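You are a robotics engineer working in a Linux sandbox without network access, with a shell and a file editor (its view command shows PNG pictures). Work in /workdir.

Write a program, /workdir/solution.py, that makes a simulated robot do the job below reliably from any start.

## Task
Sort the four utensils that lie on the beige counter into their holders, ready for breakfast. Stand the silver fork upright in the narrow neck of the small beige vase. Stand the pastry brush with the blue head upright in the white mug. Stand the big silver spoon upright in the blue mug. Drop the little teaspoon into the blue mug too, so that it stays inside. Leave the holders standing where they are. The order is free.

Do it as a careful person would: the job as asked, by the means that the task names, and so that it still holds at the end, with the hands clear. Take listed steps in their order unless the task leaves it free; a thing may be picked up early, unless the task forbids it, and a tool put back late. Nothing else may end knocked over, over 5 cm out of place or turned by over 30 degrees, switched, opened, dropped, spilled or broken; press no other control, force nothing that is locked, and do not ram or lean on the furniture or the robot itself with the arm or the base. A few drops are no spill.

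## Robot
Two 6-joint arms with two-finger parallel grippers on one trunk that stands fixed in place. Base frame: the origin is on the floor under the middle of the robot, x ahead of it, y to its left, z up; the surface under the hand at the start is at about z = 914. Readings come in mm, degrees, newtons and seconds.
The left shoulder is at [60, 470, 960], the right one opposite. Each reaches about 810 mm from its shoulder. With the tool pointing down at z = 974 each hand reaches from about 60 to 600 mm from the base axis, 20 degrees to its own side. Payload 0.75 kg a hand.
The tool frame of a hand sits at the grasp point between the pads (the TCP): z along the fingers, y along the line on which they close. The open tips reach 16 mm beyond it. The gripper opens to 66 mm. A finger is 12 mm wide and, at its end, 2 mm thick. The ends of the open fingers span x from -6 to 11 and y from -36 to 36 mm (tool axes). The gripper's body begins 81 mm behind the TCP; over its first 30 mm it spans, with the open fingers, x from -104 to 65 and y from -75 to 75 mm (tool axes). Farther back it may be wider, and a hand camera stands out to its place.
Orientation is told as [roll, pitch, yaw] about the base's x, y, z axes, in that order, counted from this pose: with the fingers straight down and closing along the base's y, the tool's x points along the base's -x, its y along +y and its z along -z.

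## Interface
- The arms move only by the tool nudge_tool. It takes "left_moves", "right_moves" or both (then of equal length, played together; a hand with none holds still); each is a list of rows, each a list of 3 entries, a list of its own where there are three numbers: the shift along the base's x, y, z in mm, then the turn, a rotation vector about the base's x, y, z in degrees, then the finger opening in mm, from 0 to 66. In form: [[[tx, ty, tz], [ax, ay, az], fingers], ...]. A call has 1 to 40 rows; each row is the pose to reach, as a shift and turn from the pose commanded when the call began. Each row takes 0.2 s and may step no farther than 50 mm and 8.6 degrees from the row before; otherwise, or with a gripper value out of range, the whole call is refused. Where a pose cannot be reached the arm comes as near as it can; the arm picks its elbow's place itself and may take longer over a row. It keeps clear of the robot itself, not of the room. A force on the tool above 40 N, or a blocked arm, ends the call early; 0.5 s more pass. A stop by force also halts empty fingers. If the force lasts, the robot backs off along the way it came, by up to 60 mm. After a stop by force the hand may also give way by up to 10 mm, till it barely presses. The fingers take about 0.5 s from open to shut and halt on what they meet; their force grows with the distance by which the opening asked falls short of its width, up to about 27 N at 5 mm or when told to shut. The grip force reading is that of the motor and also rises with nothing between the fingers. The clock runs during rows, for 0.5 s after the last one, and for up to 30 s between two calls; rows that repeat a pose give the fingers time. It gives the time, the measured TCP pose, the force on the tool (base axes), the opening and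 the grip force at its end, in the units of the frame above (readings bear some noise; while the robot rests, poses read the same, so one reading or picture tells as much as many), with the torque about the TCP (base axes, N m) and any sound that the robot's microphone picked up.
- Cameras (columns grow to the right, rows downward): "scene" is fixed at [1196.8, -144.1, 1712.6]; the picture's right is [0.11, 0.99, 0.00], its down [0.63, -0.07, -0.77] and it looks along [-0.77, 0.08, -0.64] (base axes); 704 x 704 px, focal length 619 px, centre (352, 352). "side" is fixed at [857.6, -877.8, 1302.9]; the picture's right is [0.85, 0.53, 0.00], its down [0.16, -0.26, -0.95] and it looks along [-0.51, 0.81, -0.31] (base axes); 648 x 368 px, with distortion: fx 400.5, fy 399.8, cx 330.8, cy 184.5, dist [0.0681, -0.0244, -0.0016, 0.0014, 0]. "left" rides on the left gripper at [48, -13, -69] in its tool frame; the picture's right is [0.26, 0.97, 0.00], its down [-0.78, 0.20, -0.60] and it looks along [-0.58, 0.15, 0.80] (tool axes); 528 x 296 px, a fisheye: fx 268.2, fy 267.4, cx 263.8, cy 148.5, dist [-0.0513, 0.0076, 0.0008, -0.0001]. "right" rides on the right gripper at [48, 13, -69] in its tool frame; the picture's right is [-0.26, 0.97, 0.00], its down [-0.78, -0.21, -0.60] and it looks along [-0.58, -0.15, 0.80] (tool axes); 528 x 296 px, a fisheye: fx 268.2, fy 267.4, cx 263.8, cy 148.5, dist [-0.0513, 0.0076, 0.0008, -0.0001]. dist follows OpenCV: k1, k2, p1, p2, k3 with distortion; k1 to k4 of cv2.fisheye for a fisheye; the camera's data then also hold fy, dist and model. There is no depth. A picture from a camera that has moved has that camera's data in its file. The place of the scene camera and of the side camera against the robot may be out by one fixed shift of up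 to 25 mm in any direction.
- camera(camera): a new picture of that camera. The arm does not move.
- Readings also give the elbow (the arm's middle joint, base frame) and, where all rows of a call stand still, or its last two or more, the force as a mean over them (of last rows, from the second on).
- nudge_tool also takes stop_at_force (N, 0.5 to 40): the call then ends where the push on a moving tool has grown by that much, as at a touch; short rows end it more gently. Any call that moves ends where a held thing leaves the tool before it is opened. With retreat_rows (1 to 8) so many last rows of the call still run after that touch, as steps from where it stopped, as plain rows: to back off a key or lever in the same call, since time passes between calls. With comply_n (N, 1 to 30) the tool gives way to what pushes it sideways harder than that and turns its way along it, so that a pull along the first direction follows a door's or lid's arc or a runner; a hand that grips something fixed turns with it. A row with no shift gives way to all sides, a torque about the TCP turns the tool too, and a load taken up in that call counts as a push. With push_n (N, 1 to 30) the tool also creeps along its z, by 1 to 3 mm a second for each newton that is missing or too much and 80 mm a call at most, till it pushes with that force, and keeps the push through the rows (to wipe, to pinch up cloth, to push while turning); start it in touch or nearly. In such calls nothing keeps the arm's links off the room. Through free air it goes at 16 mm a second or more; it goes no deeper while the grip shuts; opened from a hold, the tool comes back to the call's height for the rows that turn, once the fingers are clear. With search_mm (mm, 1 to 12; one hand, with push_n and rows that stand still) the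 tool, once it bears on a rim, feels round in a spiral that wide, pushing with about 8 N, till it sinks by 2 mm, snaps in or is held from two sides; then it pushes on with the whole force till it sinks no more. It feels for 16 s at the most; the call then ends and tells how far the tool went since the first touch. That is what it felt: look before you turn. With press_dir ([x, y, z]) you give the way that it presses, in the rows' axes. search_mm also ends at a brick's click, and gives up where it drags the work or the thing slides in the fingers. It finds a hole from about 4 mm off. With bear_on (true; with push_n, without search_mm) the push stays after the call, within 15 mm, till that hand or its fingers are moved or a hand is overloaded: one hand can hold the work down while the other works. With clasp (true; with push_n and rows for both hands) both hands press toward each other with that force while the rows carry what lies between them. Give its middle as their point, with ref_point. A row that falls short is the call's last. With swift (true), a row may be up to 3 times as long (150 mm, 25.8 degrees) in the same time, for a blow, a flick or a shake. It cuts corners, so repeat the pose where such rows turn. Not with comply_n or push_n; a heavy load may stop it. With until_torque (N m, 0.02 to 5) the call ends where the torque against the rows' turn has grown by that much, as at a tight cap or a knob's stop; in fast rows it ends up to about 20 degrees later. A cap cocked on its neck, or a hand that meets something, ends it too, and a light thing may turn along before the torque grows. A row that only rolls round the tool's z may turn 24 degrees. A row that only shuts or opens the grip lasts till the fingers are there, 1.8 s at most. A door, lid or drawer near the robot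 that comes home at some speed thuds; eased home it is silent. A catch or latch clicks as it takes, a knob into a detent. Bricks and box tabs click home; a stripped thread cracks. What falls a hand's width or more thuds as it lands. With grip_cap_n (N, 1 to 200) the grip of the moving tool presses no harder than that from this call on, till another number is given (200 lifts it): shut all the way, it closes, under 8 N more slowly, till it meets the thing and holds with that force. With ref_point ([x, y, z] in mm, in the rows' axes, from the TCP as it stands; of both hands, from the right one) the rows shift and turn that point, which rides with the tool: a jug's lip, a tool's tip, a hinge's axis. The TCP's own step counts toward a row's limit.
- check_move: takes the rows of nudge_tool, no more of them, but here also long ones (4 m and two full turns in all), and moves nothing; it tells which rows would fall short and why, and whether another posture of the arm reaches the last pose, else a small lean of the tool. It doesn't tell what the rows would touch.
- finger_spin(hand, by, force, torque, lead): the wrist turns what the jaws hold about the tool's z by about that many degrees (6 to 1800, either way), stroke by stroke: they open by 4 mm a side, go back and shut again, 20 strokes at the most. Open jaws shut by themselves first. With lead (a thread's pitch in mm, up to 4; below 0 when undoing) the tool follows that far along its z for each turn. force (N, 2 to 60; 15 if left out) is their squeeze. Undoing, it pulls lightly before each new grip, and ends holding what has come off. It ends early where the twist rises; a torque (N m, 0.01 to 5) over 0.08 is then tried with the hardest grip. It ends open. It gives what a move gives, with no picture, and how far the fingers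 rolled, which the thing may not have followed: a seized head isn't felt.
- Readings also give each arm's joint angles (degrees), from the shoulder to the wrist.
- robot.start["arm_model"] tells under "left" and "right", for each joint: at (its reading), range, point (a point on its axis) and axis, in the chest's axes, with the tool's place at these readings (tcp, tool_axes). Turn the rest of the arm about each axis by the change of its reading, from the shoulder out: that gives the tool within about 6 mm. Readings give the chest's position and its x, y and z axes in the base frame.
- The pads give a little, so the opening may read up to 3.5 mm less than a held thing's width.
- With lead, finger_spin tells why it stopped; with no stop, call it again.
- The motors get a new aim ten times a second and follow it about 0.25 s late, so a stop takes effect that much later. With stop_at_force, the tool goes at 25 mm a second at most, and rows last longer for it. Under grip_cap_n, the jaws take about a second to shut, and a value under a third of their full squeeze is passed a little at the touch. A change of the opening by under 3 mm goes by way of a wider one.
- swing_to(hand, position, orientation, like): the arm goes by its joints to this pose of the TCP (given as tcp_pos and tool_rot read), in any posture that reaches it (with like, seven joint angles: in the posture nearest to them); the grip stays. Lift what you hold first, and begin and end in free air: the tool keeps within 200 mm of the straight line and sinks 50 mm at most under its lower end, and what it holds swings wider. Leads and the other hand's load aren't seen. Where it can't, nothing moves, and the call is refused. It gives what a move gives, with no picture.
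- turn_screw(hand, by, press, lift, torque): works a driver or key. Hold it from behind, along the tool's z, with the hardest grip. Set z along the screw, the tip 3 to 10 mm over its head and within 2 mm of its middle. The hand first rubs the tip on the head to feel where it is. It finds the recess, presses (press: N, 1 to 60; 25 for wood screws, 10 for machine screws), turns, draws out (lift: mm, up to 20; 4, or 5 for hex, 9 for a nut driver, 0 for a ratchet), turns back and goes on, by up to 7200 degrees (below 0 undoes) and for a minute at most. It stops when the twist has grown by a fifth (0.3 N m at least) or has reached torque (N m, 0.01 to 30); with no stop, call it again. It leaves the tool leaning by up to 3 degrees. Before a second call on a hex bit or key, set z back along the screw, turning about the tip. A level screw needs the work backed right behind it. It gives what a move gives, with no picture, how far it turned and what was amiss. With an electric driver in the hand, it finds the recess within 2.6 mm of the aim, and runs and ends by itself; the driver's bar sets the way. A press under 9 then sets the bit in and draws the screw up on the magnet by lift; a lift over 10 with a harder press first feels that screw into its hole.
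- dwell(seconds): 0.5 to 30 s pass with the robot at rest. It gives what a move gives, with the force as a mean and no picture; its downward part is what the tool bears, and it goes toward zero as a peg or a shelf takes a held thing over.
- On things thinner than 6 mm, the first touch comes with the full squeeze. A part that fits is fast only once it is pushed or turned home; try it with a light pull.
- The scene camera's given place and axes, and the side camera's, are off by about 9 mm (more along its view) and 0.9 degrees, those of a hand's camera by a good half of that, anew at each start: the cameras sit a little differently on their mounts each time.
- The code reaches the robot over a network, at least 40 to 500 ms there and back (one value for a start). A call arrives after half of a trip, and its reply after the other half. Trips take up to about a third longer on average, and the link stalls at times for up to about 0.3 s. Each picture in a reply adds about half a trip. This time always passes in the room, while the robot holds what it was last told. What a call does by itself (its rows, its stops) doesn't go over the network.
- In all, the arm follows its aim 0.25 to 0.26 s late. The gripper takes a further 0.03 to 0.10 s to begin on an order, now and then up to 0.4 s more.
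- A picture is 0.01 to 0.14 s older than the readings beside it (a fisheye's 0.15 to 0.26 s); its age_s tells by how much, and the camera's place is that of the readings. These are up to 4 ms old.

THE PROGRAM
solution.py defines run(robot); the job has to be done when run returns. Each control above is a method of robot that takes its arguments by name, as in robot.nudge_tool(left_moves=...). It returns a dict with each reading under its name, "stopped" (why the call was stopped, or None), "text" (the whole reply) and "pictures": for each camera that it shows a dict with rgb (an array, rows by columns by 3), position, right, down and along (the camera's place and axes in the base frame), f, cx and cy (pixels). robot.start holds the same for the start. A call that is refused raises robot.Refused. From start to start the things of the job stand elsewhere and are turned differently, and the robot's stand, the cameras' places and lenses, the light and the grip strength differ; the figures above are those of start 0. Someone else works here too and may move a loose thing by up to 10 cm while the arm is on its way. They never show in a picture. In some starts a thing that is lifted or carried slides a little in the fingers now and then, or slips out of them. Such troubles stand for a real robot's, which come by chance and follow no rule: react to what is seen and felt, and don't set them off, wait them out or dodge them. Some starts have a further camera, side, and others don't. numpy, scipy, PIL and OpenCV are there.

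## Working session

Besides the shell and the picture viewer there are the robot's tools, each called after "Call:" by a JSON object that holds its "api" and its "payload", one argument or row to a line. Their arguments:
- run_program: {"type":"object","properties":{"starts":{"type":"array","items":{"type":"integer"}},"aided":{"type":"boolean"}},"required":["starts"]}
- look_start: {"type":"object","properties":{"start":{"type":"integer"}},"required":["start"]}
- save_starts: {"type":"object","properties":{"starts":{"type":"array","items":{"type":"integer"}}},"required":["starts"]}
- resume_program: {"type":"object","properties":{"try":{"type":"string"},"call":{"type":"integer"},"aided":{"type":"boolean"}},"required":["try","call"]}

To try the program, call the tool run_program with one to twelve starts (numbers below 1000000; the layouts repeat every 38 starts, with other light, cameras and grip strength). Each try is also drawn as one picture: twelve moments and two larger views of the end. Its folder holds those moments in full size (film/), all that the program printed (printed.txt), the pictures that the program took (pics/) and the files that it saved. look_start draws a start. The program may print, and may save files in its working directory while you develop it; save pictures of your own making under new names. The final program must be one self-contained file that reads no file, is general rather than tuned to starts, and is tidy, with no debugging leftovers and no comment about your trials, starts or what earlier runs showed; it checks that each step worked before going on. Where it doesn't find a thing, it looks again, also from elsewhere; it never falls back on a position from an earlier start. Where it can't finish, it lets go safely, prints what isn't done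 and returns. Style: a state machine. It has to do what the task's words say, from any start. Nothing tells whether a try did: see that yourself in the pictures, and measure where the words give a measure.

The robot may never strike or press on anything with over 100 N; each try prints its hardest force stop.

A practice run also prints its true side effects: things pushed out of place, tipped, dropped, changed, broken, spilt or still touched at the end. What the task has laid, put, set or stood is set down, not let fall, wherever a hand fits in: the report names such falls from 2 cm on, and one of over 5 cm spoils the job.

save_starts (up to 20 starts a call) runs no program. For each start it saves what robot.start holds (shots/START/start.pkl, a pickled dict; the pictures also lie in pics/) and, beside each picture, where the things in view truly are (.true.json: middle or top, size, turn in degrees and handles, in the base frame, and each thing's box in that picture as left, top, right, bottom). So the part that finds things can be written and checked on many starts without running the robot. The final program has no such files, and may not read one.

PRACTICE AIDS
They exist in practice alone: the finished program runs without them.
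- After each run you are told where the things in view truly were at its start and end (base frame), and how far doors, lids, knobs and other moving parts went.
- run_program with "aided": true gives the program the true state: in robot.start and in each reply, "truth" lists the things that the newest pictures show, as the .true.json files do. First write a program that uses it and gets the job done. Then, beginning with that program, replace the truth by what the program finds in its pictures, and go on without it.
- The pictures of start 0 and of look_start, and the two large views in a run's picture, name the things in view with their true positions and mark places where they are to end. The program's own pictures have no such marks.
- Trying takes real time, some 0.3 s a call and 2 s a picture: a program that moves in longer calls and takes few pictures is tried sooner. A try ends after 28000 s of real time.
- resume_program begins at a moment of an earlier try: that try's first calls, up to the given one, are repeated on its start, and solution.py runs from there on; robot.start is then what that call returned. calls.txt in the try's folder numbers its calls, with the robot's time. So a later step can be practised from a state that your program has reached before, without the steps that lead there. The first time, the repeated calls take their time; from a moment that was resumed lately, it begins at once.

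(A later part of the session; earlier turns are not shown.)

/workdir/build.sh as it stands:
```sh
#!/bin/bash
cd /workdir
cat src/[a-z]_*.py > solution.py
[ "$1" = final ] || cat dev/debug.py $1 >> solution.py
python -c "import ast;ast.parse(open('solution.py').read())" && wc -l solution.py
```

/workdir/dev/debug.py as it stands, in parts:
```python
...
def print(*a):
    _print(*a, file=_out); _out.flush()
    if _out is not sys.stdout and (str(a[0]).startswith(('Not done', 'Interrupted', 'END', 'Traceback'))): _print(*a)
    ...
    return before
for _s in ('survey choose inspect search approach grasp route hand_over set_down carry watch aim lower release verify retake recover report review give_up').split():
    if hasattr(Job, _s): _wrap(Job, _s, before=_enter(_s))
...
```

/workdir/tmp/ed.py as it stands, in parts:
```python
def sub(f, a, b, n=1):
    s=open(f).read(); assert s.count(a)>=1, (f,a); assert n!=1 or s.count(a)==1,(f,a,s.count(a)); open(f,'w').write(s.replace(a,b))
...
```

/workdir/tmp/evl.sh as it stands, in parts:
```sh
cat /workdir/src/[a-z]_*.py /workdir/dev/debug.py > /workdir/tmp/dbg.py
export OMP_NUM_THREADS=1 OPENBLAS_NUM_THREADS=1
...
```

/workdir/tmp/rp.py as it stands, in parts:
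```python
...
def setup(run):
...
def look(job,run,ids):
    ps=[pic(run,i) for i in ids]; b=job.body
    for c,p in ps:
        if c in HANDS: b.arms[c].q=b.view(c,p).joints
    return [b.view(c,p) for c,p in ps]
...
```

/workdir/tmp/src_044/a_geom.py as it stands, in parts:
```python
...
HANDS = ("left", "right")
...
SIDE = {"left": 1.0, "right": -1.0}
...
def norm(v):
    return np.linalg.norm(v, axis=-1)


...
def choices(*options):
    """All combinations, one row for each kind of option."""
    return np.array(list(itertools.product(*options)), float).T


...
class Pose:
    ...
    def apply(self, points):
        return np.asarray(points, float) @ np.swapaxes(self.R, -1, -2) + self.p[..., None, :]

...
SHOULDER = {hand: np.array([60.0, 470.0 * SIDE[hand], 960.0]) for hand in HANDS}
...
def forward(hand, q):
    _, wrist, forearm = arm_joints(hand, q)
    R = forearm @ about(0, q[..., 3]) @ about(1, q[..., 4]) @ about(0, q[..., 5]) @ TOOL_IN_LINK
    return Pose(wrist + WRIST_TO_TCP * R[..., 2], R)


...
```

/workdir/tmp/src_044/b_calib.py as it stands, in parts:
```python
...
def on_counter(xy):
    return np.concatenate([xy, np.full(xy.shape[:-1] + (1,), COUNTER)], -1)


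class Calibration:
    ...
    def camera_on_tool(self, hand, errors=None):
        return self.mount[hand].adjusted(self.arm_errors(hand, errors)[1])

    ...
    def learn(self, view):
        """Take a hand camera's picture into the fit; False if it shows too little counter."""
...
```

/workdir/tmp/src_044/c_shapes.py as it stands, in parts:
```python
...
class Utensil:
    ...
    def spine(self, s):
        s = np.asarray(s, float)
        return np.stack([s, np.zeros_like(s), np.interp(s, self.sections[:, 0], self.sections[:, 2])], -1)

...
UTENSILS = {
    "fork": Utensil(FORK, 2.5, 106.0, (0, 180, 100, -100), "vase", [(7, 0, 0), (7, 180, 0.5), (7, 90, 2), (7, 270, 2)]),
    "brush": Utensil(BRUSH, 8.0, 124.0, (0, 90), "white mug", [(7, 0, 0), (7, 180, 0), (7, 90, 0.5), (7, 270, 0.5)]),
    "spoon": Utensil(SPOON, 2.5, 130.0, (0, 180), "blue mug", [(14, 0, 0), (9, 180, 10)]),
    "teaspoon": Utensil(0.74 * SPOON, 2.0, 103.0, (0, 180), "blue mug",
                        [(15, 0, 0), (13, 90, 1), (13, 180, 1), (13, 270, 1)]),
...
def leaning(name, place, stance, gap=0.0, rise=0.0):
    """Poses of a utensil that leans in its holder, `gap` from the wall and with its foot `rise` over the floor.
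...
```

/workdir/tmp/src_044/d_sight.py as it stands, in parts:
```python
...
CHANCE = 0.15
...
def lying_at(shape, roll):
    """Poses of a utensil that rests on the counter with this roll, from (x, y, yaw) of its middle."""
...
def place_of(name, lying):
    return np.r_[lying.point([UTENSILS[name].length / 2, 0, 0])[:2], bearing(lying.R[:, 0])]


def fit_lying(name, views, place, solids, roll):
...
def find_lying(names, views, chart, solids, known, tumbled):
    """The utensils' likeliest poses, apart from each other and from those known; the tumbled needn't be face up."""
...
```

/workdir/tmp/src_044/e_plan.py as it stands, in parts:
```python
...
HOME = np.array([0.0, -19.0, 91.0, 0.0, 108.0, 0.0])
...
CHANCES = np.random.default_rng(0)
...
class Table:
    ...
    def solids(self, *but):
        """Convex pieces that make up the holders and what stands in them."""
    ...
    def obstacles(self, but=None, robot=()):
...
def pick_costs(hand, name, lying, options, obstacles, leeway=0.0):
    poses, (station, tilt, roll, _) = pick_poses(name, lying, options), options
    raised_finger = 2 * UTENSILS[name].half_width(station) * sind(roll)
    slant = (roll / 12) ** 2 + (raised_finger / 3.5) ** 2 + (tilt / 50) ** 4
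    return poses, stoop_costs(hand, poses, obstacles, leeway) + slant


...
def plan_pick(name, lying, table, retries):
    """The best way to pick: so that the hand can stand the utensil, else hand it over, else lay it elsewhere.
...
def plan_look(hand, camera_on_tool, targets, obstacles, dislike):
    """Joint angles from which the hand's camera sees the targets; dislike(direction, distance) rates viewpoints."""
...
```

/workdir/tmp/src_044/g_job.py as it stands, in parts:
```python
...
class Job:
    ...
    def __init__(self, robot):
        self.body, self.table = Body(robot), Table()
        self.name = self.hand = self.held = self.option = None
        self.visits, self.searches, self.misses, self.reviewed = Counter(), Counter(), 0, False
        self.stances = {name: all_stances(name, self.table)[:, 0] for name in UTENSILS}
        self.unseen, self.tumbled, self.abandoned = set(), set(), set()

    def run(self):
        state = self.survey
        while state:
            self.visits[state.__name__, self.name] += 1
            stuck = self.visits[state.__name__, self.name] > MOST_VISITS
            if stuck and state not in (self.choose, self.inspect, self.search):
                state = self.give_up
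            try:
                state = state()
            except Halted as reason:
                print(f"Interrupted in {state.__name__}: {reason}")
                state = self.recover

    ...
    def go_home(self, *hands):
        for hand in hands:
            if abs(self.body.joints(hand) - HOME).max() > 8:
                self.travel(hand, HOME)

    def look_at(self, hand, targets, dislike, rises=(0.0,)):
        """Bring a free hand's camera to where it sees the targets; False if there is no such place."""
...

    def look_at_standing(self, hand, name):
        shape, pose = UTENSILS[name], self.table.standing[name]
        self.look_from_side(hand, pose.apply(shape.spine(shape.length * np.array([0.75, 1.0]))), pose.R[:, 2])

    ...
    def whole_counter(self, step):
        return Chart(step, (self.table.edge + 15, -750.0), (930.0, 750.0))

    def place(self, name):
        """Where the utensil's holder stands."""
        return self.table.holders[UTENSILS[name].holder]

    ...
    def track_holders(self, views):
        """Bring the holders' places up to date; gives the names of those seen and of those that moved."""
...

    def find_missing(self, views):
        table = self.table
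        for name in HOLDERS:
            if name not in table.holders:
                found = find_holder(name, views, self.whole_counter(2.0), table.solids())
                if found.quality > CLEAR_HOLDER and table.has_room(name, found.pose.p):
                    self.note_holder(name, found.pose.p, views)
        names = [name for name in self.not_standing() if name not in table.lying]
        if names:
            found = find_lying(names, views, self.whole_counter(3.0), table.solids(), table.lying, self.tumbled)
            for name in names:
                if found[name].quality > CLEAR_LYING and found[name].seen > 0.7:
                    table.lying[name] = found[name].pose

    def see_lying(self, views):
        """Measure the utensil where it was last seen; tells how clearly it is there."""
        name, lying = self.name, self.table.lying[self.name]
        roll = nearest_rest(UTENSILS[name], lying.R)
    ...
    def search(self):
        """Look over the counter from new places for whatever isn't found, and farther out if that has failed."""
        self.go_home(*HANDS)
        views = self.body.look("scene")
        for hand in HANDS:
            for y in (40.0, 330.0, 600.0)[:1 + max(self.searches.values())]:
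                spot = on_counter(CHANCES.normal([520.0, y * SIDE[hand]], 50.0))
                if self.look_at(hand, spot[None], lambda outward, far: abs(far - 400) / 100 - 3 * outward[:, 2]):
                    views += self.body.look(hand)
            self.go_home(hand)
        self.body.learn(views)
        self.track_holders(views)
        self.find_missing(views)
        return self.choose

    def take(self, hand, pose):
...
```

```bash
cd /workdir && sed -n 1090,1490p solution.py
```

```text
    grips, balls, palm = neck_grips(name), hand_balls(AJAR), 2 * len(FINGER)
    taking = placed(held.spread() @ grips.inverse(), balls)[..., None, :, :]
    gaps = norm(balls[:, None, :3] - taking[..., :3]) - balls[:, None, 3] - taking[..., 3]
    closeness = lack(gaps.min((-1, -2)), 35.0, 12.0) + lack(gaps[..., palm:, palm:].min((-1, -2)), 130.0, 50.0)
    return least_stand_costs(OTHER[giver], name, table, grips) + 2 * closeness


@dataclass
class Pick:
    cost: float
    hand: str
    option: np.ndarray


def plan_pick(name, lying, table, retries):
    """The best way to pick: so that the hand can stand the utensil, else hand it over, else lay it elsewhere.

    On a retry, it is one of the nearly best ways.
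    """
    neck, length, obstacles = UTENSILS[name].neck, UTENSILS[name].length, table.obstacles(name)
    tilts, rolls = (0, -10, 10, -20, 20, -30, 30, -40, 40), (0, -7, 7, -13, 13, -20, 20)
    routes = [((neck - 12, neck - 6, neck), tilts, rolls,
               lambda hand, held: least_stand_costs(hand, name, table, held)),
              ((neck - 58, neck - 50), tilts, rolls,
               lambda hand, held: 4 + passing_costs(hand, name, table, held).min(-1)),
              (np.linspace(15, length - 15, 10), (*tilts, -52, 52), (*rolls, -30, 30),
               lambda hand, held: 12.0 + 3 * retries)]
    best = Pick(NEVER, "", np.zeros(4))
    for *ranges, onward in routes:
        options = choices(*ranges, (0, 180))
        for hand in HANDS:
            poses, cost = pick_costs(hand, name, lying, options, obstacles)
            cost += abs(neck - options[0]) / 60 + CHANCES.uniform(0, 0.5 * retries, len(cost))
            few = np.argsort(cost)[:min(80, (cost < best.cost).sum())]
            if len(few):
                total = cost[few] + onward(hand, poses[few].inverse() @ lying)
                if total.min() < best.cost:
                    best = Pick(total.min(), hand, options[:, few[total.argmin()]])
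        if best.cost < 4:
            break
    return best


def repick_costs(name, lying, table):
    """For a stack of places of a lying utensil: the least that it costs to pick it there and stand it."""
    options = choices((UTENSILS[name].neck,), range(-30, 31, 10), (0,), (0, 180))
    held = pick_poses(name, lying[0], options).inverse() @ lying[0]
    return np.min([stoop_costs(hand, lying.spread() @ held.inverse(), table.obstacles(name), -LEEWAY)
                   + least_stand_costs(hand, name, table, held) for hand in HANDS], axis=(0, 2))


def plan_set_down(hand, name, held, table):
    """A tool pose that lays the utensil on a free spot, if possible one from which it can be stood; and how it lies."""
    shape, obstacles, count = UTENSILS[name], table.obstacles(name), 4000
    places = CHANCES.uniform([table.edge + 110, -550, -180], [720, 550, 180], (count, 3))
    level = frame(-np.cross(np.cross(held.R[:, 0], UP), held.R[:, 0]), held.R[:, 0]).T
    postures = np.concatenate([about(1, [-40, -20, 0, 0, 0, 20, 40]) @ level, TOOL_DOWN[None]])
    R = about(2, places[:, 2]) @ CHANCES.choice(postures, count)
    places[:, 2] = bearing(R @ held.R[:, 0])
    lying = lying_at(shape, nearest_rest(shape, level @ held.R))(places)
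    middle = held.point(shape.spine(shape.length / 2))
    tool = Pose(on_counter(places[:, :2]) - R @ middle, R)
    lowest = np.minimum(headroom(placed(tool, hand_balls(10.0))),
                        (tool @ held).apply(shape.skin)[..., 2].min(1) - COUNTER)
    tool = tool.shifted((1 - lowest[:, None]) * UP)
    cost = lack(obstacles.gap(placed(lying, shape.balls)), 70.0, 20.0) + (lowest / 15) ** 2
    cost += np.max([posture_cost(hand, above(hand, tool, height), hand_balls(AJAR), obstacles)[1]
                    for height in (0, 80)], 0)
    few = [k for k in np.argsort(cost)[:500] if cost[k] < min(cost.min() + 2.5, NEVER)]
    if not few:
        raise Halted("there is no free spot")
    best = few[np.argmin(2 * cost[few] + np.minimum(repick_costs(name, lying[few], table), 10.0))]
    return tool[best], lying[best]


def plan_handover(giver, name, held, table, now):
    """Where the giver presents the utensil, and how the other hand is to hold it."""
    taker, obstacles, count = OTHER[giver], table.obstacles(name), 60000
    grips, onward = neck_grips(name), passing_costs(giver, name, table, held)
    if onward.min() >= NEVER:
        return None
    which = CHANCES.choice(np.flatnonzero(onward < NEVER), count)
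    giving = Pose(CHANCES.uniform([table.edge + 90, -200, 1080], [620, 200, 1250], (count, 3)),
                  Rotation.random(count, random_state=CHANCES).as_matrix())
    taking = giving @ held @ grips[which].inverse()
    cost = onward[which] + strain(inverse(giver, giving)) + strain(inverse(taker, taking))
    cost += (giving.p[:, 2] - 1080) / 300 + lack(giving.p[:, 0] - table.edge, 200.0, 60.0)
    cost += abs(inverse(giver, giving) - now).sum(1) / 600
    few = np.argsort(cost)[:600]
    giving, taking, cost = giving[few], taking[few], cost[few]
    carried = np.concatenate([hand_balls(AJAR), placed(held, UTENSILS[name].balls)])
    for back in (0.0, 70.0):
        cost += posture_cost(giver, withdrawn(giving, back), carried, obstacles, 70.0, 35.0)[1]
        cost += posture_cost(taker, withdrawn(taking, back), hand_balls(AJAR), obstacles, 70.0, 35.0)[1]
    for askew in turn(14.0 * np.r_[np.eye(3), -np.eye(3)]):  # the utensil may not sit quite as thought
        cost += 0.5 * np.minimum(strain(inverse(taker, Pose(taking.p, askew @ taking.R)), LEEWAY), 2.0)
    best = cost.argmin()
    return (giving[best], grips[which[few[best]]]) if cost[best] < NEVER else None


def drawn_out(tool, standing):
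    """The tool's poses on the way that draws a slanting utensil out of its holder, clear of rim and wall."""
    return [tool.shifted(distance * unit(standing.R[:, 0] + UP)) for distance in (60.0, 120.0)]


def following(tool, before, now):
    """The tool's pose, moved along with a utensil but not rolled with it."""
    return Pose((now @ before.inverse() @ tool).p, turn(np.degrees(np.cross(before.R[:, 0], now.R[:, 0]))) @ tool.R)


def plan_retake(name, table):
    """Which hand takes a utensil out of its holder, at what pose, and how it holds it once the pads have squared it."""
    standing, obstacles, tilts = table.standing[name], table.obstacles(name), (0, 10, 20, 30, 40, 48)
    grips, best, least = neck_grips(name, (4, 11), tilts), None, NEVER
    for hand in HANDS:
        onward = least_stand_costs(hand, name, table, grips)
        for twist in (0, -12, 12, -24, 24):
            poses = standing @ neck_grips(name, (4, 11), tilts, (twist, twist + 180)).inverse()
            stages = (poses, withdrawn(poses, 35.0), withdrawn(poses, 70.0), *drawn_out(poses, standing))
            cost = np.max([posture_cost(hand, stage, hand_balls(AJAR), obstacles, 22.0, 7.0)[1] for stage in stages], 0)
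            cost += onward + (twist / 18) ** 2
            if cost.min() < least:
                best, least = (hand, poses[cost.argmin()], grips[cost.argmin()]), cost.min()
    return best


def plan_look(hand, camera_on_tool, targets, obstacles, dislike):
    """Joint angles from which the hand's camera sees the targets; dislike(direction, distance) rates viewpoints."""
    count, middle = 3000, targets.mean(0)
    azimuth, elevation, distance, roll = CHANCES.uniform([-180, 12, 200, -25], [180, 85, 520, 25], (count, 4)).T
    outward = cosd(elevation)[:, None] * heading(azimuth) + sind(elevation)[:, None] * UP
    axes = frame(-outward, heading(azimuth + 90)) @ about(2, roll + 180 * (np.arange(count) % 2))
    camera = Pose(middle + distance[:, None] * outward, axes)
    tool = camera @ camera_on_tool.inverse()
    cost = dislike(outward, distance) + strain(inverse(hand, tool))
    few = np.argsort(cost)[:300]
    q, closeness = posture_cost(hand, tool[few], hand_balls(WIDE), obstacles, 80.0, 40.0)
    cost = cost[few] + closeness + lack(headroom(placed(tool[few], hand_balls(WIDE))), 90.0, 50.0)
    for target in targets:
        line = target + unit(camera.p[few] - target)[:, None] * np.linspace(50, distance[few], 20).T[..., None]
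        cost += 1.5 * (obstacles.gap(np.concatenate([line, np.zeros_like(line[..., :1])], -1)) < 3)
    return q[cost.argmin()] if cost.min() < NEVER else None


def plan_path(hand, start, goal, on_tool, obstacles, edge):
    """Joint angles to pass through on a clear way; None if there is none.

    It prefers the hand to be beyond x = edge, and higher than the holders, since those may be moved unseen.
    """
    ends = np.array([start, goal])
    tools = forward(hand, ends)
    inward = unit((SHOULDER[hand] - tools.p) * [1, 1, 0])
    nodes = [ends] + [inverse(hand, tools.shifted(up * UP + back * inward))
                      for up in (0, 50, 110, 180) for back in (0, 60, 150) if up or back]
    scatter = CHANCES.normal([0, -15, 0, 0, 0, 0], [12, 15, 20, 20, 20, 20], (40, 6))
    nodes = np.concatenate(nodes + [start + CHANCES.uniform(0, 1, (40, 1)) * (goal - start) + scatter])
    nodes = nodes[(strain(nodes) < NEVER) | (np.arange(len(nodes)) < 2)]

    def gaps_and_heights(q):
        balls = robot_balls(hand, q, on_tool)
        return np.minimum(obstacles.gap(balls), headroom(balls)), headroom(balls[:, :len(on_tool)])

    def trouble(a, b):
        q = np.linspace(a, b, 8 + int(abs(b - a) @ [0.5, 0.5, 0.4, 0.15, 0.2, 0.1]))
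        places, (gaps, heights) = forward(hand, q).p, gaps_and_heights(q)
        allowed = (end_gaps - 2 + 0.3 * cdist(places, tools.p)).min(1)
        if (gaps < np.minimum(allowed - 12, 10)).any():
            return NEVER
        wanted_heights = np.minimum((end_heights + 0.5 * cdist(places, tools.p)).min(1), MUG.height + 15)
        shortfalls = [25 * (np.minimum(allowed, 45) - gaps), 4 * (wanted_heights - heights), 2 * (edge - places[:, 0])]
        return np.maximum(shortfalls, 0).max(1).sum()

    (end_gaps, end_heights), tried = gaps_and_heights(ends), set()
    lengths = 25 + norm((nodes[:, None] - nodes) * [3, 3, 2, 1, 1, 0.7])
    while True:
        total, before = dijkstra(lengths, indices=0, return_predecessors=True)
        if total[1] >= NEVER:
            return None
        way = [1]
        while way[0]:
            way.insert(0, before[way[0]])
        untried = [leg for leg in zip(way, way[1:]) if leg not in tried]
        if not untried:
            return nodes[way[1:]]
        for a, b in untried:
            lengths[a, b] = lengths[b, a] = lengths[a, b] + trouble(nodes[a], nodes[b])
            tried |= {(a, b), (b, a)}


# -------------------------------------------------------------------- motion

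# Each joint sags by its load and sticks by its friction: (per metre of lever, fixed), in degrees.
SAG = np.array([[0.0, 1.2, 0.0, 4.0, 2.5, 0.0], [0.0, 0.0, 0.35, 0.0, 0.0, 0.0]])
FRICTION = np.array([[0.0, 0.5, 0.0, 1.8, 0.0, 0.0], [0.15, 0.47, 0.4, 0.1, 0.2, 0.17]])
MOST_TRIM = 1.3  # degrees
MOST_SHORT = 25.0  # mm
STRETCHED = 40.0  # degrees of the elbow
SHOULDER_STIFFNESS = 1.9e5  # N mm per radian


def lag(hand, q, sense):
    """How far the soft joints rest from their command, after a move in the given sense."""
    elbow, wrist, forearm = arm_joints(hand, q)
    hand_lever = 110 * forward(hand, q).R[..., 2]
    weight = np.cross(hand_lever, -UP)
    levers = np.zeros(q.shape)
    levers[..., 1] = ((elbow + 2 * wrist + hand_lever - 3 * SHOULDER[hand]) * heading(q[..., 0])).sum(-1)
    levers[..., 3] = (weight * forearm[..., 0]).sum(-1)
    levers[..., 4] = (weight * (forearm @ about(0, q[..., 3]))[..., 1]).sum(-1)
    levers /= 1000
    return SAG[0] * levers + SAG[1] - sense * (FRICTION[0] * abs(levers) + FRICTION[1])


def shoulder_lever(hand, pose):
    """How far out the tool is, and the change of joint angles by which the shoulder alone raises it a millimetre."""
    lever = norm((pose.p - SHOULDER[hand])[:2])
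    return lever, np.array([0.0, -np.degrees(1 / lever), 0.0, 0.0, 0.0, 0.0])


def row_sizes(poses, step, angle):
    """The steps between poses, in units of the longest that is allowed."""
    turned = norm(turn_vector(poses.R[1:] @ np.swapaxes(poses.R[:-1], -1, -2)))
    return np.maximum(norm(np.diff(poses.p, axis=0)) / step, turned / angle)


class Arm:
    """One arm's command, and what is known of how its joints follow it."""

    def __init__(self, hand, reading):
        self.hand, self.opening, self.full_squeeze = hand, WIDE, np.inf
        self.reset(reading)

    def reset(self, reading):
        self.q = inverse(self.hand, read_pose(reading, self.hand))
        self.sense, self.trim, self.glides = np.zeros(6), np.zeros(6), 0
        self.command = forward(self.hand, self.q - lag(self.hand, self.q, 0.0))

    def rows(self, aims, step):
        """Commands that take the joints through the aims, slowly at the ends of each leg."""
        here, rows = self.q, [inverse(self.hand, self.command)]
        for aim in aims:
            need = max(20 * row_sizes(forward(self.hand, np.linspace(here, aim, 21)), step, 7.0).max(),
                       abs(aim - here).max() / 9)
            count = int(need) + (3 if need > 1 else 1)
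            speed = np.minimum(np.minimum(np.arange(count), np.arange(count)[::-1]) + 1, 3)
            q = here + (np.cumsum(speed) / speed.sum())[:, None] * (aim - here)
            self.sense = np.where(abs(aim - here) > 0.15, np.sign(aim - here), self.sense)
            rows.extend(q - lag(self.hand, q, self.sense) - self.trim)
            here = aim
        counts = row_sizes(forward(self.hand, np.array(rows)), 42.0, 7.8).astype(int) + 1
        return np.concatenate([np.linspace(a, b, count + 1)[1:] for a, b, count in zip(rows, rows[1:], counts)])

    def surprise(self):
        return self.q - inverse(self.hand, self.command) - lag(self.hand, self.q, self.sense)

    def learn_trim(self):
        self.trim = np.where(self.sense != 0, np.clip(self.surprise(), -MOST_TRIM, MOST_TRIM), self.trim)

    def learn_command(self):
        """The command is known only by reckoning; a long move in free air shows where it really is."""
        self.glides += 1
        gain = max(0.8 / self.glides, 0.15)
        self.command = forward(self.hand, inverse(self.hand, self.command) + gain * self.surprise())
        self.learn_trim()


class Body:
    """The robot's arms and cameras, with all poses corrected by the calibration."""

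    def __init__(self, robot):
        self.robot, self.reading = robot, robot.start
        self.calibration = Calibration(robot.start)
        self.arms = {hand: Arm(hand, robot.start) for hand in HANDS}

    def joints(self, hand):
        return self.arms[hand].q + self.calibration.offsets(hand)

    def tool(self, hand):
        return forward(hand, self.joints(hand))

    def width(self, hand):
        return self.reading[f"{hand}_grip_width"]

    def squeeze(self, hand):
        return self.reading[f"{hand}_grip_force"]

    def holds(self, hand):
        """A thing that lies flat between the pads shows only in the grip's force."""
        arm = self.arms[hand]
        return arm.opening == 0 and (self.width(hand) > 0.8 or self.squeeze(hand) > 0.86 * arm.full_squeeze)

    def balls(self, hand):
        return robot_balls(hand, self.joints(hand), hand_balls(self.width(hand)))

    def gap_to_other(self, hand, pose):
        """How far this arm would be from the other one, with its tool at the pose."""
        own, other = robot_balls(hand, inverse(hand, pose), hand_balls(AJAR)), self.balls(OTHER[hand])
        return (cdist(own[:, :3], other[:, :3]) - own[:, 3:] - other[:, 3]).min()

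    def view(self, camera, picture):
        view = View(camera, picture)
        view.robot = np.concatenate([self.balls(hand) for hand in HANDS if hand != camera])
        if camera in HANDS:
            view.joints = inverse(camera, view.stated @ self.calibration.mount[camera].inverse())
        view.pose = self.calibration.camera_pose(view)
        return view

    def look(self, *cameras):
        return [self.view(camera, self.robot.camera(camera=camera)["pictures"][camera]) for camera in cameras]

    def learn(self, views):
        """Improve the calibration by these views, and bring their poses up to date."""
        for view in views:
            if view.name in HANDS:
                self.calibration.learn(view)
        for view in views:
            view.pose = self.calibration.camera_pose(view)

    def play(self, rows):
        """Send each arm through its rows of commanded joint angles, and let it come to rest."""
        arms = [self.arms[hand] for hand in rows]
        count, done = max(map(len, rows.values())) + 2, 0
        poses = {hand: forward(hand, q[np.minimum(np.arange(count), len(q) - 1)]) for hand, q in rows.items()}
        while done < count:
            turns = {arm.hand: turn_vector(poses[arm.hand].R[done:done + 40] @ arm.command.R.T) for arm in arms}
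            length = min(int(np.argmax(np.r_[norm(turned) > 165, True])) for turned in turns.values())
            moves = {f"{arm.hand}_moves": [[(p - arm.command.p).tolist(), turned.tolist(), arm.opening] for p, turned
                                           in zip(poses[arm.hand].p[done:], turns[arm.hand][:length])] for arm in arms}
            try:
                self.reading = self.robot.nudge_tool(**moves)
            except self.robot.Refused as refusal:
                raise Halted(f"refused: {refusal}")
            done += length
            for hand, arm in self.arms.items():
                arm.q = inverse(hand, read_pose(self.reading, hand))
                arm.command = poses[hand][done - 1] if hand in rows else arm.command
            if self.reading["stopped"]:
                for arm in arms:
                    arm.reset(self.reading)
                    if "left the tool" in str(self.reading["stopped"]):
                        arm.full_squeeze = np.inf
                raise Halted(self.reading["stopped"])

    def check_arrival(self, hand, pose):
        """An arm that is far from where it was sent may be pressing on something: let up, and end the move."""
        if norm(self.tool(hand).p - pose.p) > MOST_SHORT:
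            self.relax(hand)
            self.arms[hand].reset(self.reading)
            raise Halted("the arm fell short")

    def glide(self, ways):
        """Move through free air, each hand by way of its list of joint angles."""
        far = [hand for hand, way in ways.items() if abs(way[-1] - self.joints(hand)).max() > 20]
        for hand in far:
            self.arms[hand].trim = np.zeros(6)
        self.play({hand: self.arms[hand].rows(way - self.calibration.offsets(hand), 34.0)
                   for hand, way in ways.items()})
        for hand, way in ways.items():
            self.check_arrival(hand, forward(hand, way[-1]))
        for hand in far:
            self.arms[hand].learn_command()

    def within_reach(self, hand, pose):
        """Whether a short move gets the tool there, inside the joints' limits and without swinging the arm."""
        q = inverse(hand, pose)
        return (strain(q, 9.0) < NEVER and norm(forward(hand, q).p - pose.p) < 1
                and abs(q - self.joints(hand)).max() < 42)

    def nudge(self, hand, pose):
        """A short, slow move. Friction alone can stop a stretched arm on force; no matter, if it has arrived."""
        if not self.within_reach(hand, pose):
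            raise Halted("a pose is out of reach")
        q = inverse(hand, pose)
        try:
            self.play({hand: self.arms[hand].rows([q - self.calibration.offsets(hand)], 12.0)})
        except Halted as reason:
            if "force" not in str(reason) or q[2] > STRETCHED or norm(self.tool(hand).p - pose.p) > MOST_SHORT / 2:
                raise

    def reach(self, hand, pose, tolerance, tries):
        """A short move in free air, repeated till the tool is within the tolerance."""
        for _ in range(tries):
            if self.tool(hand).distance(pose) < tolerance:
                break
            self.nudge(hand, pose)
            self.check_arrival(hand, pose)
            self.arms[hand].learn_trim()

    def touch_down(self, hand, pose, press=0.0):
        """Come down on a pose by the shoulder alone, while friction keeps the other joints on aim; press in newtons."""
        arm, (lever, per_mm) = self.arms[hand], shoulder_lever(hand, pose)
        self.reach(hand, forward(hand, inverse(hand, pose) + 14 * per_mm), 2.5, 3)
        for height in (5.0, -2.0 - press * lever ** 2 / SHOULDER_STIFFNESS):
            arm.sense = np.zeros(6)
            self.play({hand: arm.rows([arm.q + (pose.p[2] + height - self.tool(hand).p[2]) * per_mm], 12.0)})
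            if height > 0:
                arm.learn_trim()

    def lift(self, hand, height):
        """Raise the tool straight or else by the shoulder alone, which works in any posture."""
        arm, tool = self.arms[hand], self.tool(hand)
```

```bash
cd /workdir && cat > tmp/e611.py <<'EOF'
__name__='x'
exec(open('/workdir/tmp/rp.py').read())
run='045_start611'; job,ids=setup(run); t=job.table
print(t.edge,{n:p[:2] for n,p in t.holders.items()},{n:place_of(n,p) for n,p in t.lying.items()})
t.lying.clear()
for n,az in (('fork',-130),('brush',128),('spoon',-135)):
    t.standing[n]=leaning(n,job.place(n),np.array([az,*UTENSILS[n].stances[0]]))
job.tumbled.add('teaspoon')
for g in (['195','197','199','202','205'],['207','209','211','213','218','220','223'],['226','228','230','232','235','238','241'],['243','246','249','251','256','259','261'],['264','265','266']):
    views=[]
    for i in g:
        for h in HANDS: job.body.arms[h].q=HOME
        views+=look(job,run,[i])
    f=find_lying(['teaspoon'],views,job.whole_counter(3.),t.solids(),{},job.tumbled)['teaspoon']
    print(g[0],'found q %.2f seen %.1f'%(f.quality,f.seen),place_of('teaspoon',f.pose))
    for roll in (0,180):
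      for yaw in (16,196):
        f=fit_lying('teaspoon',views,np.array([283.,348,yaw]),t.solids(),roll); print('   at truth',roll,'%.2f %.1f'%(f.quality,f.seen),place_of('teaspoon',f.pose))
L=lying_at(UTENSILS['teaspoon'],0)(np.array([283.,348,196]))
print(plan_pick('teaspoon',L,t,0))
EOF
time python tmp/e611.py
```

```text
270.0 {'timer': array([731.3, 183.7]), 'blue mug': array([418.5 , 129.05]), 'white mug': array([423.05, -10.45]), 'vase': array([581.95,  63.25])} {'fork': array([ 435.6 , -281.55, -178.5 ]), 'brush': array([ 518.82, -172.11, -155.5 ]), 'spoon': array([583.19, 218.57, -77.8 ]), 'teaspoon': array([336.32, 329.83, 152.  ])}
195 found q 0.22 seen 0.7 [ 296.4  358.8 -179.2]
   at truth 0 0.21 0.7 [288.41 340.03  12.  ]
   at truth 0 0.46 0.7 [ 283.29  341.53 -160.5 ]
   at truth 180 0.21 0.7 [277.97 349.21  16.  ]
   at truth 180 0.40 0.7 [ 285.56  339.06 -161.5 ]
207 found q 0.38 seen 1.0 [ 285.6  348.3 -164.5]
   at truth 0 0.26 0.9 [288.49 339.74  12.5 ]
   at truth 0 0.39 1.1 [ 286.5   346.66 -158.  ]
   at truth 180 0.25 0.9 [285.48 339.35  12.5 ]
   at truth 180 0.31 1.2 [ 284.53  340.48 -159.3 ]
226 found q 0.39 seen 1.9 [ 284.31  350.02 -163.4 ]
   at truth 0 0.21 1.8 [278.46 355.12  23.4 ]
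   at truth 0 0.39 1.9 [ 284.03  349.86 -163.5 ]
   at truth 180 0.24 2.0 [272.62 340.66  10.5 ]
   at truth 180 0.29 2.1 [ 287.16  346.54 -166.2 ]
243 found q 0.30 seen 1.1 [ 273.98  344.09 -166.6 ]
   at truth 0 0.21 1.2 [288.36 340.18  12.  ]
   at truth 0 0.39 1.1 [ 282.47  342.23 -159.1 ]
   at truth 180 0.30 1.0 [274.85 335.05  16.3 ]
   at truth 180 0.34 1.0 [ 277.94  338.43 -158.4 ]
264 found q 0.41 seen 1.2 [ 279.7  347.2 -161.1]
   at truth 0 0.25 1.1 [278.92 343.71  12.  ]
   at truth 0 0.47 1.2 [ 280.82  344.72 -156.8 ]
   at truth 180 0.33 1.1 [277.47 353.13  23.4 ]
   at truth 180 0.36 1.2 [ 280.2   346.88 -161.1 ]
Pick(cost=np.float64(2.0434981839544077), hand='left', option=array([103.,  20.,   0.,   0.]))
real	0m23.171s
user	0m23.177s
sys	0m0.346s
```

```bash
cd /workdir && cat tmp/ed.py && cat > tmp/e45.py <<'EOF'
from ed import *
sub('src/g_job.py','''    def look_at_standing(self, hand, name):
''','''    def look_from_above(self, hand, spot, height):
        return self.look_at(hand, spot[None], lambda outward, far: abs(far - height) / 100 - 3 * outward[:, 2])

    def look_at_standing(self, hand, name):
''')
sub('src/g_job.py','''        self.unseen, self.tumbled, self.abandoned = set(), set(), set()
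''','''        self.unseen, self.tumbled, self.abandoned, self.glimpses = set(), set(), set(), {}
''')
sub('src/g_job.py','''    def find_missing(self, views):
        table = self.table
''','''    def find_missing(self, views):
        """Record the missing things that these views show clearly, and where they may show others."""
        table, self.glimpses = self.table, {}
''')
sub('src/g_job.py','''                    table.lying[name] = found[name].pose

''','''                    table.lying[name] = found[name].pose
                elif found[name].quality > CHANCE:
                    self.glimpses[name] = on_counter(place_of(name, found[name].pose)[:2])

''')
sub('src/g_job.py','''        views = self.body.look("scene")
        for hand in HANDS:
            for y in (40.0, 330.0, 600.0)[:1 + max(self.searches.values())]:
                spot = on_counter(CHANCES.normal([520.0, y * SIDE[hand]], 50.0))
                if self.look_at(hand, spot[None], lambda outward, far: abs(far - 400) / 100 - 3 * outward[:, 2]):
                    views += self.body.look(hand)
            self.go_home(hand)
        self.body.learn(views)
        self.track_holders(views)
        self.find_missing(views)
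        return self.choose
''','''        views, count = self.body.look("scene"), max(self.searches.values())
        x = (620.0, 520.0, 520.0, 380.0)[count % 4]
        for hand in HANDS:
            for y in (40.0, 330.0, 600.0)[:1 + count]:
                if self.look_from_above(hand, on_counter(CHANCES.normal([x, y * SIDE[hand]], 50.0)), 400.0):
                    views += self.body.look(hand)
            self.go_home(hand)
        self.body.learn(views)
        self.track_holders(views)
        self.find_missing(views)
        return self.peer

    def peer(self):
        """Look from close above at each place where a missing utensil may have been glimpsed."""
        for spot in list(self.glimpses.values()):
            hand = min(HANDS, key=lambda hand: norm(spot - SHOULDER[hand]))
            if self.look_from_above(hand, spot, 260.0):
                views = self.body.look("scene", hand)
                self.body.learn(views)
                self.find_missing(views)
            self.go_home(hand)
        return self.choose
''')
sub('src/g_job.py','''state not in (self.choose, self.inspect, self.search):''','''state not in (self.choose, self.inspect, self.search, self.peer):''')
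sub('src/e_plan.py','''        options = choices(*ranges, (0, 180))
        for hand in HANDS:
            poses, cost = pick_costs(hand, name, lying, options, obstacles)
            cost += abs(neck - options[0]) / 60 + CHANCES.uniform(0, 0.5 * retries, len(cost))
''','''        options = choices(*ranges, (0, 180))
        overhanging = lying.apply(UTENSILS[name].spine(options[0]))[:, 0] < table.edge + 8
        for hand in HANDS:
            poses, cost = pick_costs(hand, name, lying, options, obstacles)
            cost += abs(neck - options[0]) / 60 + 20 * overhanging + CHANCES.uniform(0, 0.5 * retries, len(cost))
''')
sub('dev/debug.py','inspect search approach','inspect search peer approach')
EOF
PYTHONPATH=tmp python tmp/e45.py && cat >> tmp/e611.py <<'EOF'
cam=job.body.calibration.camera_on_tool('left')
for k in range(4):
    spot=on_counter(np.array([290.,352]))
    q=plan_look('left',cam,spot[None],job.obstacles('left'),lambda o,f:abs(f-260)/100-3*o[:,2])
    print(q,(forward('left',q)@cam).p-spot)
EOF
python tmp/e611.py | tail -5; cat dev/v_resume.py
```

```text
def sub(f, a, b, n=1):
    s=open(f).read(); assert s.count(a)>=1, (f,a); assert n!=1 or s.count(a)==1,(f,a,s.count(a)); open(f,'w').write(s.replace(a,b))
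def between(f, a, b, new):
    s=open(f).read(); i=s.index(a); j=s.index(b,i) if b else len(s); open(f,'w').write(s[:i]+new+s[j:])
Pick(cost=np.float64(12.652888888888889), hand='left', option=array([ 63.83,   0.  ,   0.  , 180.  ]))
[ -18.32  -33.9   120.75  -16.05   67.85 -127.06] [  9.07 -31.44 258.67]
[-46.33 -24.77 115.05  29.88  84.95 114.56] [ 26.51  10.63 256.91]
[ 10.62 -29.19 122.9  -42.76  86.38 -74.27] [ -5.99  27.65 259.33]
[-46.96 -19.91 109.95  29.51  97.68  86.43] [  4.2   29.68 263.74]


def variant(robot):
    """Lets the program begin in the middle of an earlier try."""
    robot.start.setdefault('pictures', {})
    for c in ('scene', 'left', 'right'):
        robot.start['pictures'][c] = robot.camera(camera=c)['pictures'][c]
    def known(r, job):
        views = job.body.look('scene', *HANDS)
        for n in ('fork', 'brush'):
            job.table.standing[n] = leaning(n, job.place(n), job.stances[n])
            job.see_standing(n, views)
        job.table.lying.pop('spoon', None); job.tumbled.add('spoon')
    _wrap(Job, 'survey', known)
```

```bash
cd /workdir && sed -e "s/('fork', 'brush')/('fork', 'brush', 'spoon')/" -e "s/pop('spoon', None); job.tumbled.add('spoon')/clear(); job.tumbled.add('teaspoon')/" dev/v_resume.py > dev/v_resume2.py && cat dev/v_resume2.py && ./build.sh dev/v_resume2.py
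```

```text
def variant(robot):
    """Lets the program begin in the middle of an earlier try."""
    robot.start.setdefault('pictures', {})
    for c in ('scene', 'left', 'right'):
        robot.start['pictures'][c] = robot.camera(camera=c)['pictures'][c]
    def known(r, job):
        views = job.body.look('scene', *HANDS)
        for n in ('fork', 'brush', 'spoon'):
            job.table.standing[n] = leaning(n, job.place(n), job.stances[n])
            job.see_standing(n, views)
        job.table.lying.clear(); job.tumbled.add('teaspoon')
    _wrap(Job, 'survey', known)
2204 solution.py
```

Call:
{"api": "resume_program", "payload": {
  "try": "045_start611",
  "call": 184,
  "aided": true
}}

```text
start 611: the program ran to its end; ended at 634 s after 109 calls; force stops 0; side effects: none; picture: runs/046_start611/film.png
truly, at the start (base frame, mm): spoon middle [583.0, 214.0, 923.0], turned 101.0 degrees; mug middle [407.0, 141.0, 961.0], turned 122.0 degrees; fork middle [430.0, -285.0, 925.0], turned -179.0 degrees; small vase middle [580.0, 58.0, 959.0], turned -95.0 degrees; pastry brush middle [513.0, -177.0, 920.0], turned -156.0 degrees; mug middle [438.0, -20.0, 961.0], turned -18.0 degrees; teaspoon middle [337.0, 328.0, 921.0], turned -28.0 degrees
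truly, at the end (base frame, mm): spoon middle [388.0, 121.0, 1013.0], turned -13.0 degrees; mug middle [407.0, 141.0, 961.0], turned 123.0 degrees; fork middle [569.0, 44.0, 1010.0], turned -158.0 degrees; small vase middle [580.0, 58.0, 959.0], turned -95.0 degrees; pastry brush middle [410.0, 15.0, 1024.0], turned 102.0 degrees; mug middle [438.0, -20.0, 961.0], turned -18.0 degrees; teaspoon middle [444.0, 122.0, 989.0], turned -173.0 degrees; cutlery drawer middle [486.0, 472.0, 751.0], slid to 0.0 (shut 0.0, open 380.0)
truly, parts that move: dial turns from 0 (shut) to 355 (open) degrees: 0 at the start, 0 to 0 on the way, 0 at the end; utensil drawer slides from 0 (shut) to 380 (open) mm: 0 at the start, 0 to 0 on the way, 0 at the end; cutlery drawer slides from 0 (shut) to 380 (open) mm: 0 at the start, 0 to 0 on the way, 0 at the end; towel drawer slides from 0 (shut) to 380 (open) mm: 0 at the start, 0 to 0 on the way, 0 at the end
END real=1270 cpu=34 mem=353
```

```bash
cd /workdir && ./build.sh final && d=$(ls -dt runs/*start611* | head -1) && echo $d && grep -vE "reach|glide" $d/debug.txt | cut -c1-220
```

```text
2094 solution.py
runs/046_start611
[0] t=390 real=744 cpu=1 SURVEY None None None
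   calib ties 12 [15.  25.9 -5.3  0.2  0.4 -0.4  1.3 -0.1  0.2 -2.1  0.5  3.6  7.5  4.5 -0.1  0.6 -0.   0.   0.  -0.1  0.3  1.5 -2.7 -2.1  5.2  3.5 -4.6 -0.3 -0.  -0.1]
   [22] found timer q=0.58 seen=5.8 at [730.2 184.3]
   [22] found blue mug q=0.57 seen=5.9 at [418.7 128.9]
   [22] found white mug q=0.52 seen=6.0 at [423.9 -10.8]
   [22] found vase q=0.49 seen=5.9 at [581.8  63.2]
   [22] found fork q=0.18 seen=5.1 at [ 514.   -24.3 -147. ] up 1 | vs truth dc [-55.  -68.3 -84.8] z [915.5 935. ]/[913.0, 1108.0] tilt 99 yaw -158.0 (0,-147)
   [22] found brush q=0.07 seen=2.1 at [384.3  80.6 113.6] up 1 | vs truth dc [ -25.7   65.6 -105.2] z [918.  919.5]/[921.0, 1127.0] tilt 83 yaw 102.0 (0,114)
   [22] found spoon q=0.17 seen=2.9 at [436.8  43.5 -39. ] up 1 | vs truth dc [ 48.8 -77.4 -89.4] z [915.5 931.8]/[920.0, 1106.0] tilt 107 yaw -13.0 (0,-39)
   [22] found teaspoon q=0.37 seen=2.2 at [ 284.8  347.8 -164. ] up 1 | vs truth dc [ 1.8 -0.2  3.1] z [915.1 927.1]/[903.0, 932.0] tilt 11 yaw 16.0 (0,-164)
   [25] standing fork [0. 7. 0.] q=0.66 seen=0.5 lean 21 az -133 | vs truth dc [1.8 6.9 0.1] z [ 917.7 1104.1]/[913.0, 1108.0] tilt 99 yaw -158.0 (72,-148)
   [25] standing brush [0. 7. 0.] q=0.76 seen=0.7 lean 9 az 111 | vs truth dc [ 3.   2.8 -2.2] z [ 919.9 1123.9]/[921.0, 1127.0] tilt 83 yaw 102.0 (82,111)
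   [25] standing spoon [ 0. 14.  0.] q=0.59 seen=0.6 lean 13 az 176 | vs truth dc [ 2.3  8.1 -0.9] z [ 919.4 1104.9]/[920.0, 1106.0] tilt 107 yaw -13.0 (75,-174)
[25] t=444 real=884 cpu=18 CHOOSE None None None
[25] t=444 real=884 cpu=18 SEARCH None None None
   calib ties 16 [14.7 26.  -5.3  0.2  0.3 -0.4  1.3 -0.1  0.2 -2.1  0.5  3.6  7.4  4.5 -0.2  0.6 -0.   0.   0.  -0.1  0.3  1.5 -2.7 -2.1  5.3  3.5 -4.5 -0.3 -0.  -0.1]
   [36] holders {'timer': [730.0, 185.0], 'blue ': [420.0, 129.0], 'white': [424.0, -11.0], 'vase': [582.0, 64.0]} unseen  
   [36] found teaspoon q=0.29 seen=1.3 at [282.6 357.7 172.5] up 1 | vs truth dc [-0.4  9.7  3.1] z [915.1 927.1]/[903.0, 932.0] tilt 11 yaw 16.0 (0,172)
[36] t=491 real=944 cpu=22 PEER None None None
   calib ties 17 
   [40] found teaspoon q=0.53 seen=1.7 at [ 281.6  349.5 -162.7] up 1 | vs truth dc [-1.4  1.5  3.1] z [915.1 927.1]/[903.0, 932.0] tilt 11 yaw 16.0 (0,-163)
[42] t=512 real=979 cpu=24 CHOOSE None None None
   plan teaspoon Pick(cost=np.float64(12.652888888888889), hand='left', option=array([63.8,  0. ,  0. ,  0. ]))
[42] t=512 real=980 cpu=25 APPROACH teaspoon left [63.8  0.   0.   0. ]
   calib ties 17 
   [45] holders {'timer': [730.0, 184.0], 'blue ': [419.0, 128.0], 'white': [424.0, -10.0], 'vase': [582.0, 63.0]} unseen  
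   [45] lying q=0.47 | vs truth dc [-0.3  2.2  3.1] z [915.1 927.1]/[903.0, 932.0] tilt 11 yaw 16.0 (0,-164)
   [45] found teaspoon q=0.48 seen=1.5 at [ 282.3  349.9 -164.3] up 1 | vs truth dc [-0.7  1.9  3.1] z [915.1 927.1]/[903.0, 932.0] tilt 11 yaw 16.0 (0,-164)
[45] t=519 real=997 cpu=26 GRASP teaspoon left [63.8  0.   0.   0. ]
   [48] lying q=0.51 | vs truth dc [-0.8  1.7  3.1] z [915.1 927.1]/[903.0, 932.0] tilt 11 yaw 16.0 (0,-164)
   [48] holders {'timer': [730.0, 184.0], 'blue ': [419.0, 128.0], 'white': [424.0, -10.0], 'vase': [582.0, 64.0]} unseen  
   [52] grip l 0 -> 4.3/32.9 F [-4.0, 0.9, 8.8] z 929.6
[54] t=534 real=1026 cpu=26 ROUTE teaspoon left [ 0. 15.  0.  0.]
[54] t=534 real=1026 cpu=26 HAND_OVER teaspoon left [ 0. 15.  0.  0.]
[54] t=534 real=1026 cpu=26 SET_DOWN teaspoon left [ 0. 15.  0.  0.]
   [61] grip l 46 -> 46.2/0.1 F [-1.8, -0.4, 0.8] z 932.8
[62] t=557 real=1080 cpu=27 CHOOSE teaspoon left [ 0. 15.  0.  0.]
   plan teaspoon Pick(cost=np.float64(2.9954341160433176), hand='left', option=array([103.,  20.,   0., 180.]))
[62] t=557 real=1081 cpu=28 APPROACH teaspoon left [103.  20.   0. 180.]
   calib ties 18 
   [66] holders {'timer': [730.0, 184.0], 'blue ': [419.0, 129.0], 'white': [424.0, -10.0], 'vase': [582.0, 63.0]} unseen  
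   [66] lying q=0.75 | vs truth dc [-1.4  3.2  0.1] z [915.1 927.1]/[913.0, 929.0] tilt 3 yaw -86.0 (0,95)
   [66] found teaspoon q=0.75 seen=2.1 at [412.8 393.   95. ] up 1 | vs truth dc [-1.2  3.   0.1] z [915.1 927.1]/[913.0, 929.0] tilt 3 yaw -86.0 (0,95)
[66] t=566 real=1099 cpu=29 GRASP teaspoon left [103.  20.   0. 180.]
   [69] lying q=0.70 | vs truth dc [-1.4  2.6  0.1] z [915.1 927.1]/[913.0, 929.0] tilt 3 yaw -86.0 (0,94)
   [69] holders {'timer': [730.0, 184.0], 'blue ': [419.0, 128.0], 'white': [424.0, -10.0], 'vase': [582.0, 66.0]} unseen  
   [73] grip l 0 -> 7.4/33.2 F [-8.0, -0.2, 4.5] z 932.3
[75] t=581 real=1128 cpu=29 ROUTE teaspoon left [ 0. 15.  0.  0.]
[75] t=581 real=1128 cpu=29 CARRY teaspoon left [ 0. 13. 90.  1.]
   [78] holders {'timer': [730.0, 183.0], 'blue ': [419.0, 128.0], 'white': [424.0, -10.0], 'vase': [582.0, 65.0]} unseen  
[78] t=590 real=1150 cpu=29 WATCH teaspoon left [ 0. 13. 90.  1.]
[79] t=596 real=1167 cpu=29 AIM teaspoon left [ 0. 13. 90.  1.]
   [81] holders {'timer': [730.0, 183.0], 'blue ': [419.0, 129.0], 'white': [423.0, -12.0], 'vase': [583.0, 63.0]} unseen  
   [81] held q=0.65 seen=1.9 foot moved [ 0.2 -0.2  1.4] tcp-in-utensil [109.3   0.3  19.5] w=7.4 | vs truth dc [2.4 1.8 0. ] z [1076.2 1213.2]/[1073.0, 1216.0] tilt 94 yaw -167.0 (77,14)
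   [81] held q=0.51 seen=1.7 foot moved [ -0.8   0.4 -10.9] tcp-in-utensil [106.1   1.2  -2.7] w=7.4 | vs truth dc [3.6 5.5 2.5] z [1079.5 1215.5]/[1073.0, 1216.0] tilt 94 yaw -167.0 (77,6)
[82] t=599 real=1179 cpu=30 LOWER teaspoon left [ 0. 13. 90.  1.]
   [85] holders {'timer': [730.0, 184.0], 'blue ': [419.0, 129.0], 'white': [426.0, -10.0], 'vase': [583.0, 63.0]} unseen  
   [85] held q=0.65 seen=1.8 foot moved [ 0.8 -0.4 -1.3] tcp-in-utensil [107.9   0.9  19.6] w=7.4 | vs truth dc [2.1 1.7 2.2] z [1016.4 1153.5]/[1012.0, 1155.0] tilt 95 yaw -169.0 (77,10)
   [85] held q=0.48 seen=1.6 foot moved [ -2.7   0.4 -13.6] tcp-in-utensil [107.2   0.9  -3.9] w=7.4 | vs truth dc [3.1 4.9 2.1] z [1017.1 1153.2]/[1012.0, 1155.0] tilt 95 yaw -169.0 (76,-2)
   [90] holders {'timer': [730.0, 184.0], 'blue ': [419.0, 129.0], 'white': [426.0, -10.0], 'vase': [583.0, 63.0]} unseen  
   [90] held q=0.56 seen=1.1 foot moved [ 0.8  0.2 -1.4] tcp-in-utensil [106.4   0.9  19.9] w=7.4 | vs truth dc [2.4 2.  3.6] z [ 950.6 1087.9]/[945.0, 1088.0] tilt 95 yaw -168.0 (77,8)
   [90] held q=0.47 seen=1.4 foot moved [-13.2   3.5 -42.6] tcp-in-utensil [110.3  -1.2 -15.2] w=7.4 | vs truth dc [ 0.2 10.9 -6. ] z [ 946. 1075.]/[945.0, 1088.0] tilt 95 yaw -168.0 (63,-60)
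[94] t=614 real=1221 cpu=32 RELEASE teaspoon left [ 0. 13. 90.  1.]
   [96] grip l 13 -> 13.0/0.1 F [3.1, -1.2, -0.4] z 1038.0
   [97] grip l 46 -> 46.2/0.0 F [2.7, -0.1, -0.4] z 1038.1
[98] t=621 real=1236 cpu=32 VERIFY teaspoon left [ 0. 13. 90.  1.]
   [101] holders {'timer': [730.0, 184.0], 'blue ': [419.0, 130.0], 'white': [425.0, -10.0], 'vase': [583.0, 62.0]} unseen  
   [101] standing teaspoon [ 0. 13. 90.] q=0.57 seen=1.4 lean 13 az -13 | vs truth dc [ 1.7  3.4 -0.8] z [ 919.5 1056.3]/[918.0, 1061.0] tilt 92 yaw -173.0 (78,3)
[101] t=621 real=1242 cpu=32 CHOOSE teaspoon left [ -8.6  12.9 110. ]
[101] t=621 real=1242 cpu=32 REVIEW None left None
   [106] holders {'timer': [730.0, 184.0], 'blue ': [418.0, 129.0], 'white': [425.0, -9.0], 'vase': [582.0, 65.0]} unseen  
   [106] standing fork [225.4  20.4  52.5] q=0.69 seen=0.5 lean 23 az -138 | vs truth dc [ 0.4  9.1 -1.1] z [ 917.7 1101.6]/[913.0, 1108.0] tilt 99 yaw -158.0 (71,-150)
   [106] standing brush [111.    8.7   8.1] q=0.65 seen=0.7 lean 8 az 113 | vs truth dc [ 4.   2.2 -2.1] z [ 919.8 1124.6]/[921.0, 1127.0] tilt 83 yaw 102.0 (82,113)
   [106] standing spoon [187.8  15.8  41.9] q=0.57 seen=0.6 lean 12 az 179 | vs truth dc [ 2.5  7.7 -0.8] z [ 919.7 1105.3]/[920.0, 1106.0] tilt 107 yaw -13.0 (74,-176)
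   [106] standing teaspoon [ -8.6  12.9 110. ] q=0.49 seen=0.5 lean 13 az -6 | vs truth dc [ 0.8  5.6 -0.8] z [ 919.5 1056.2]/[918.0, 1061.0] tilt 92 yaw -173.0 (77,10)
[106] t=633 real=1270 cpu=34 CHOOSE None left None
[106] t=633 real=1270 cpu=34 REPORT None left None
END real=1270 cpu=34 mem=353
```

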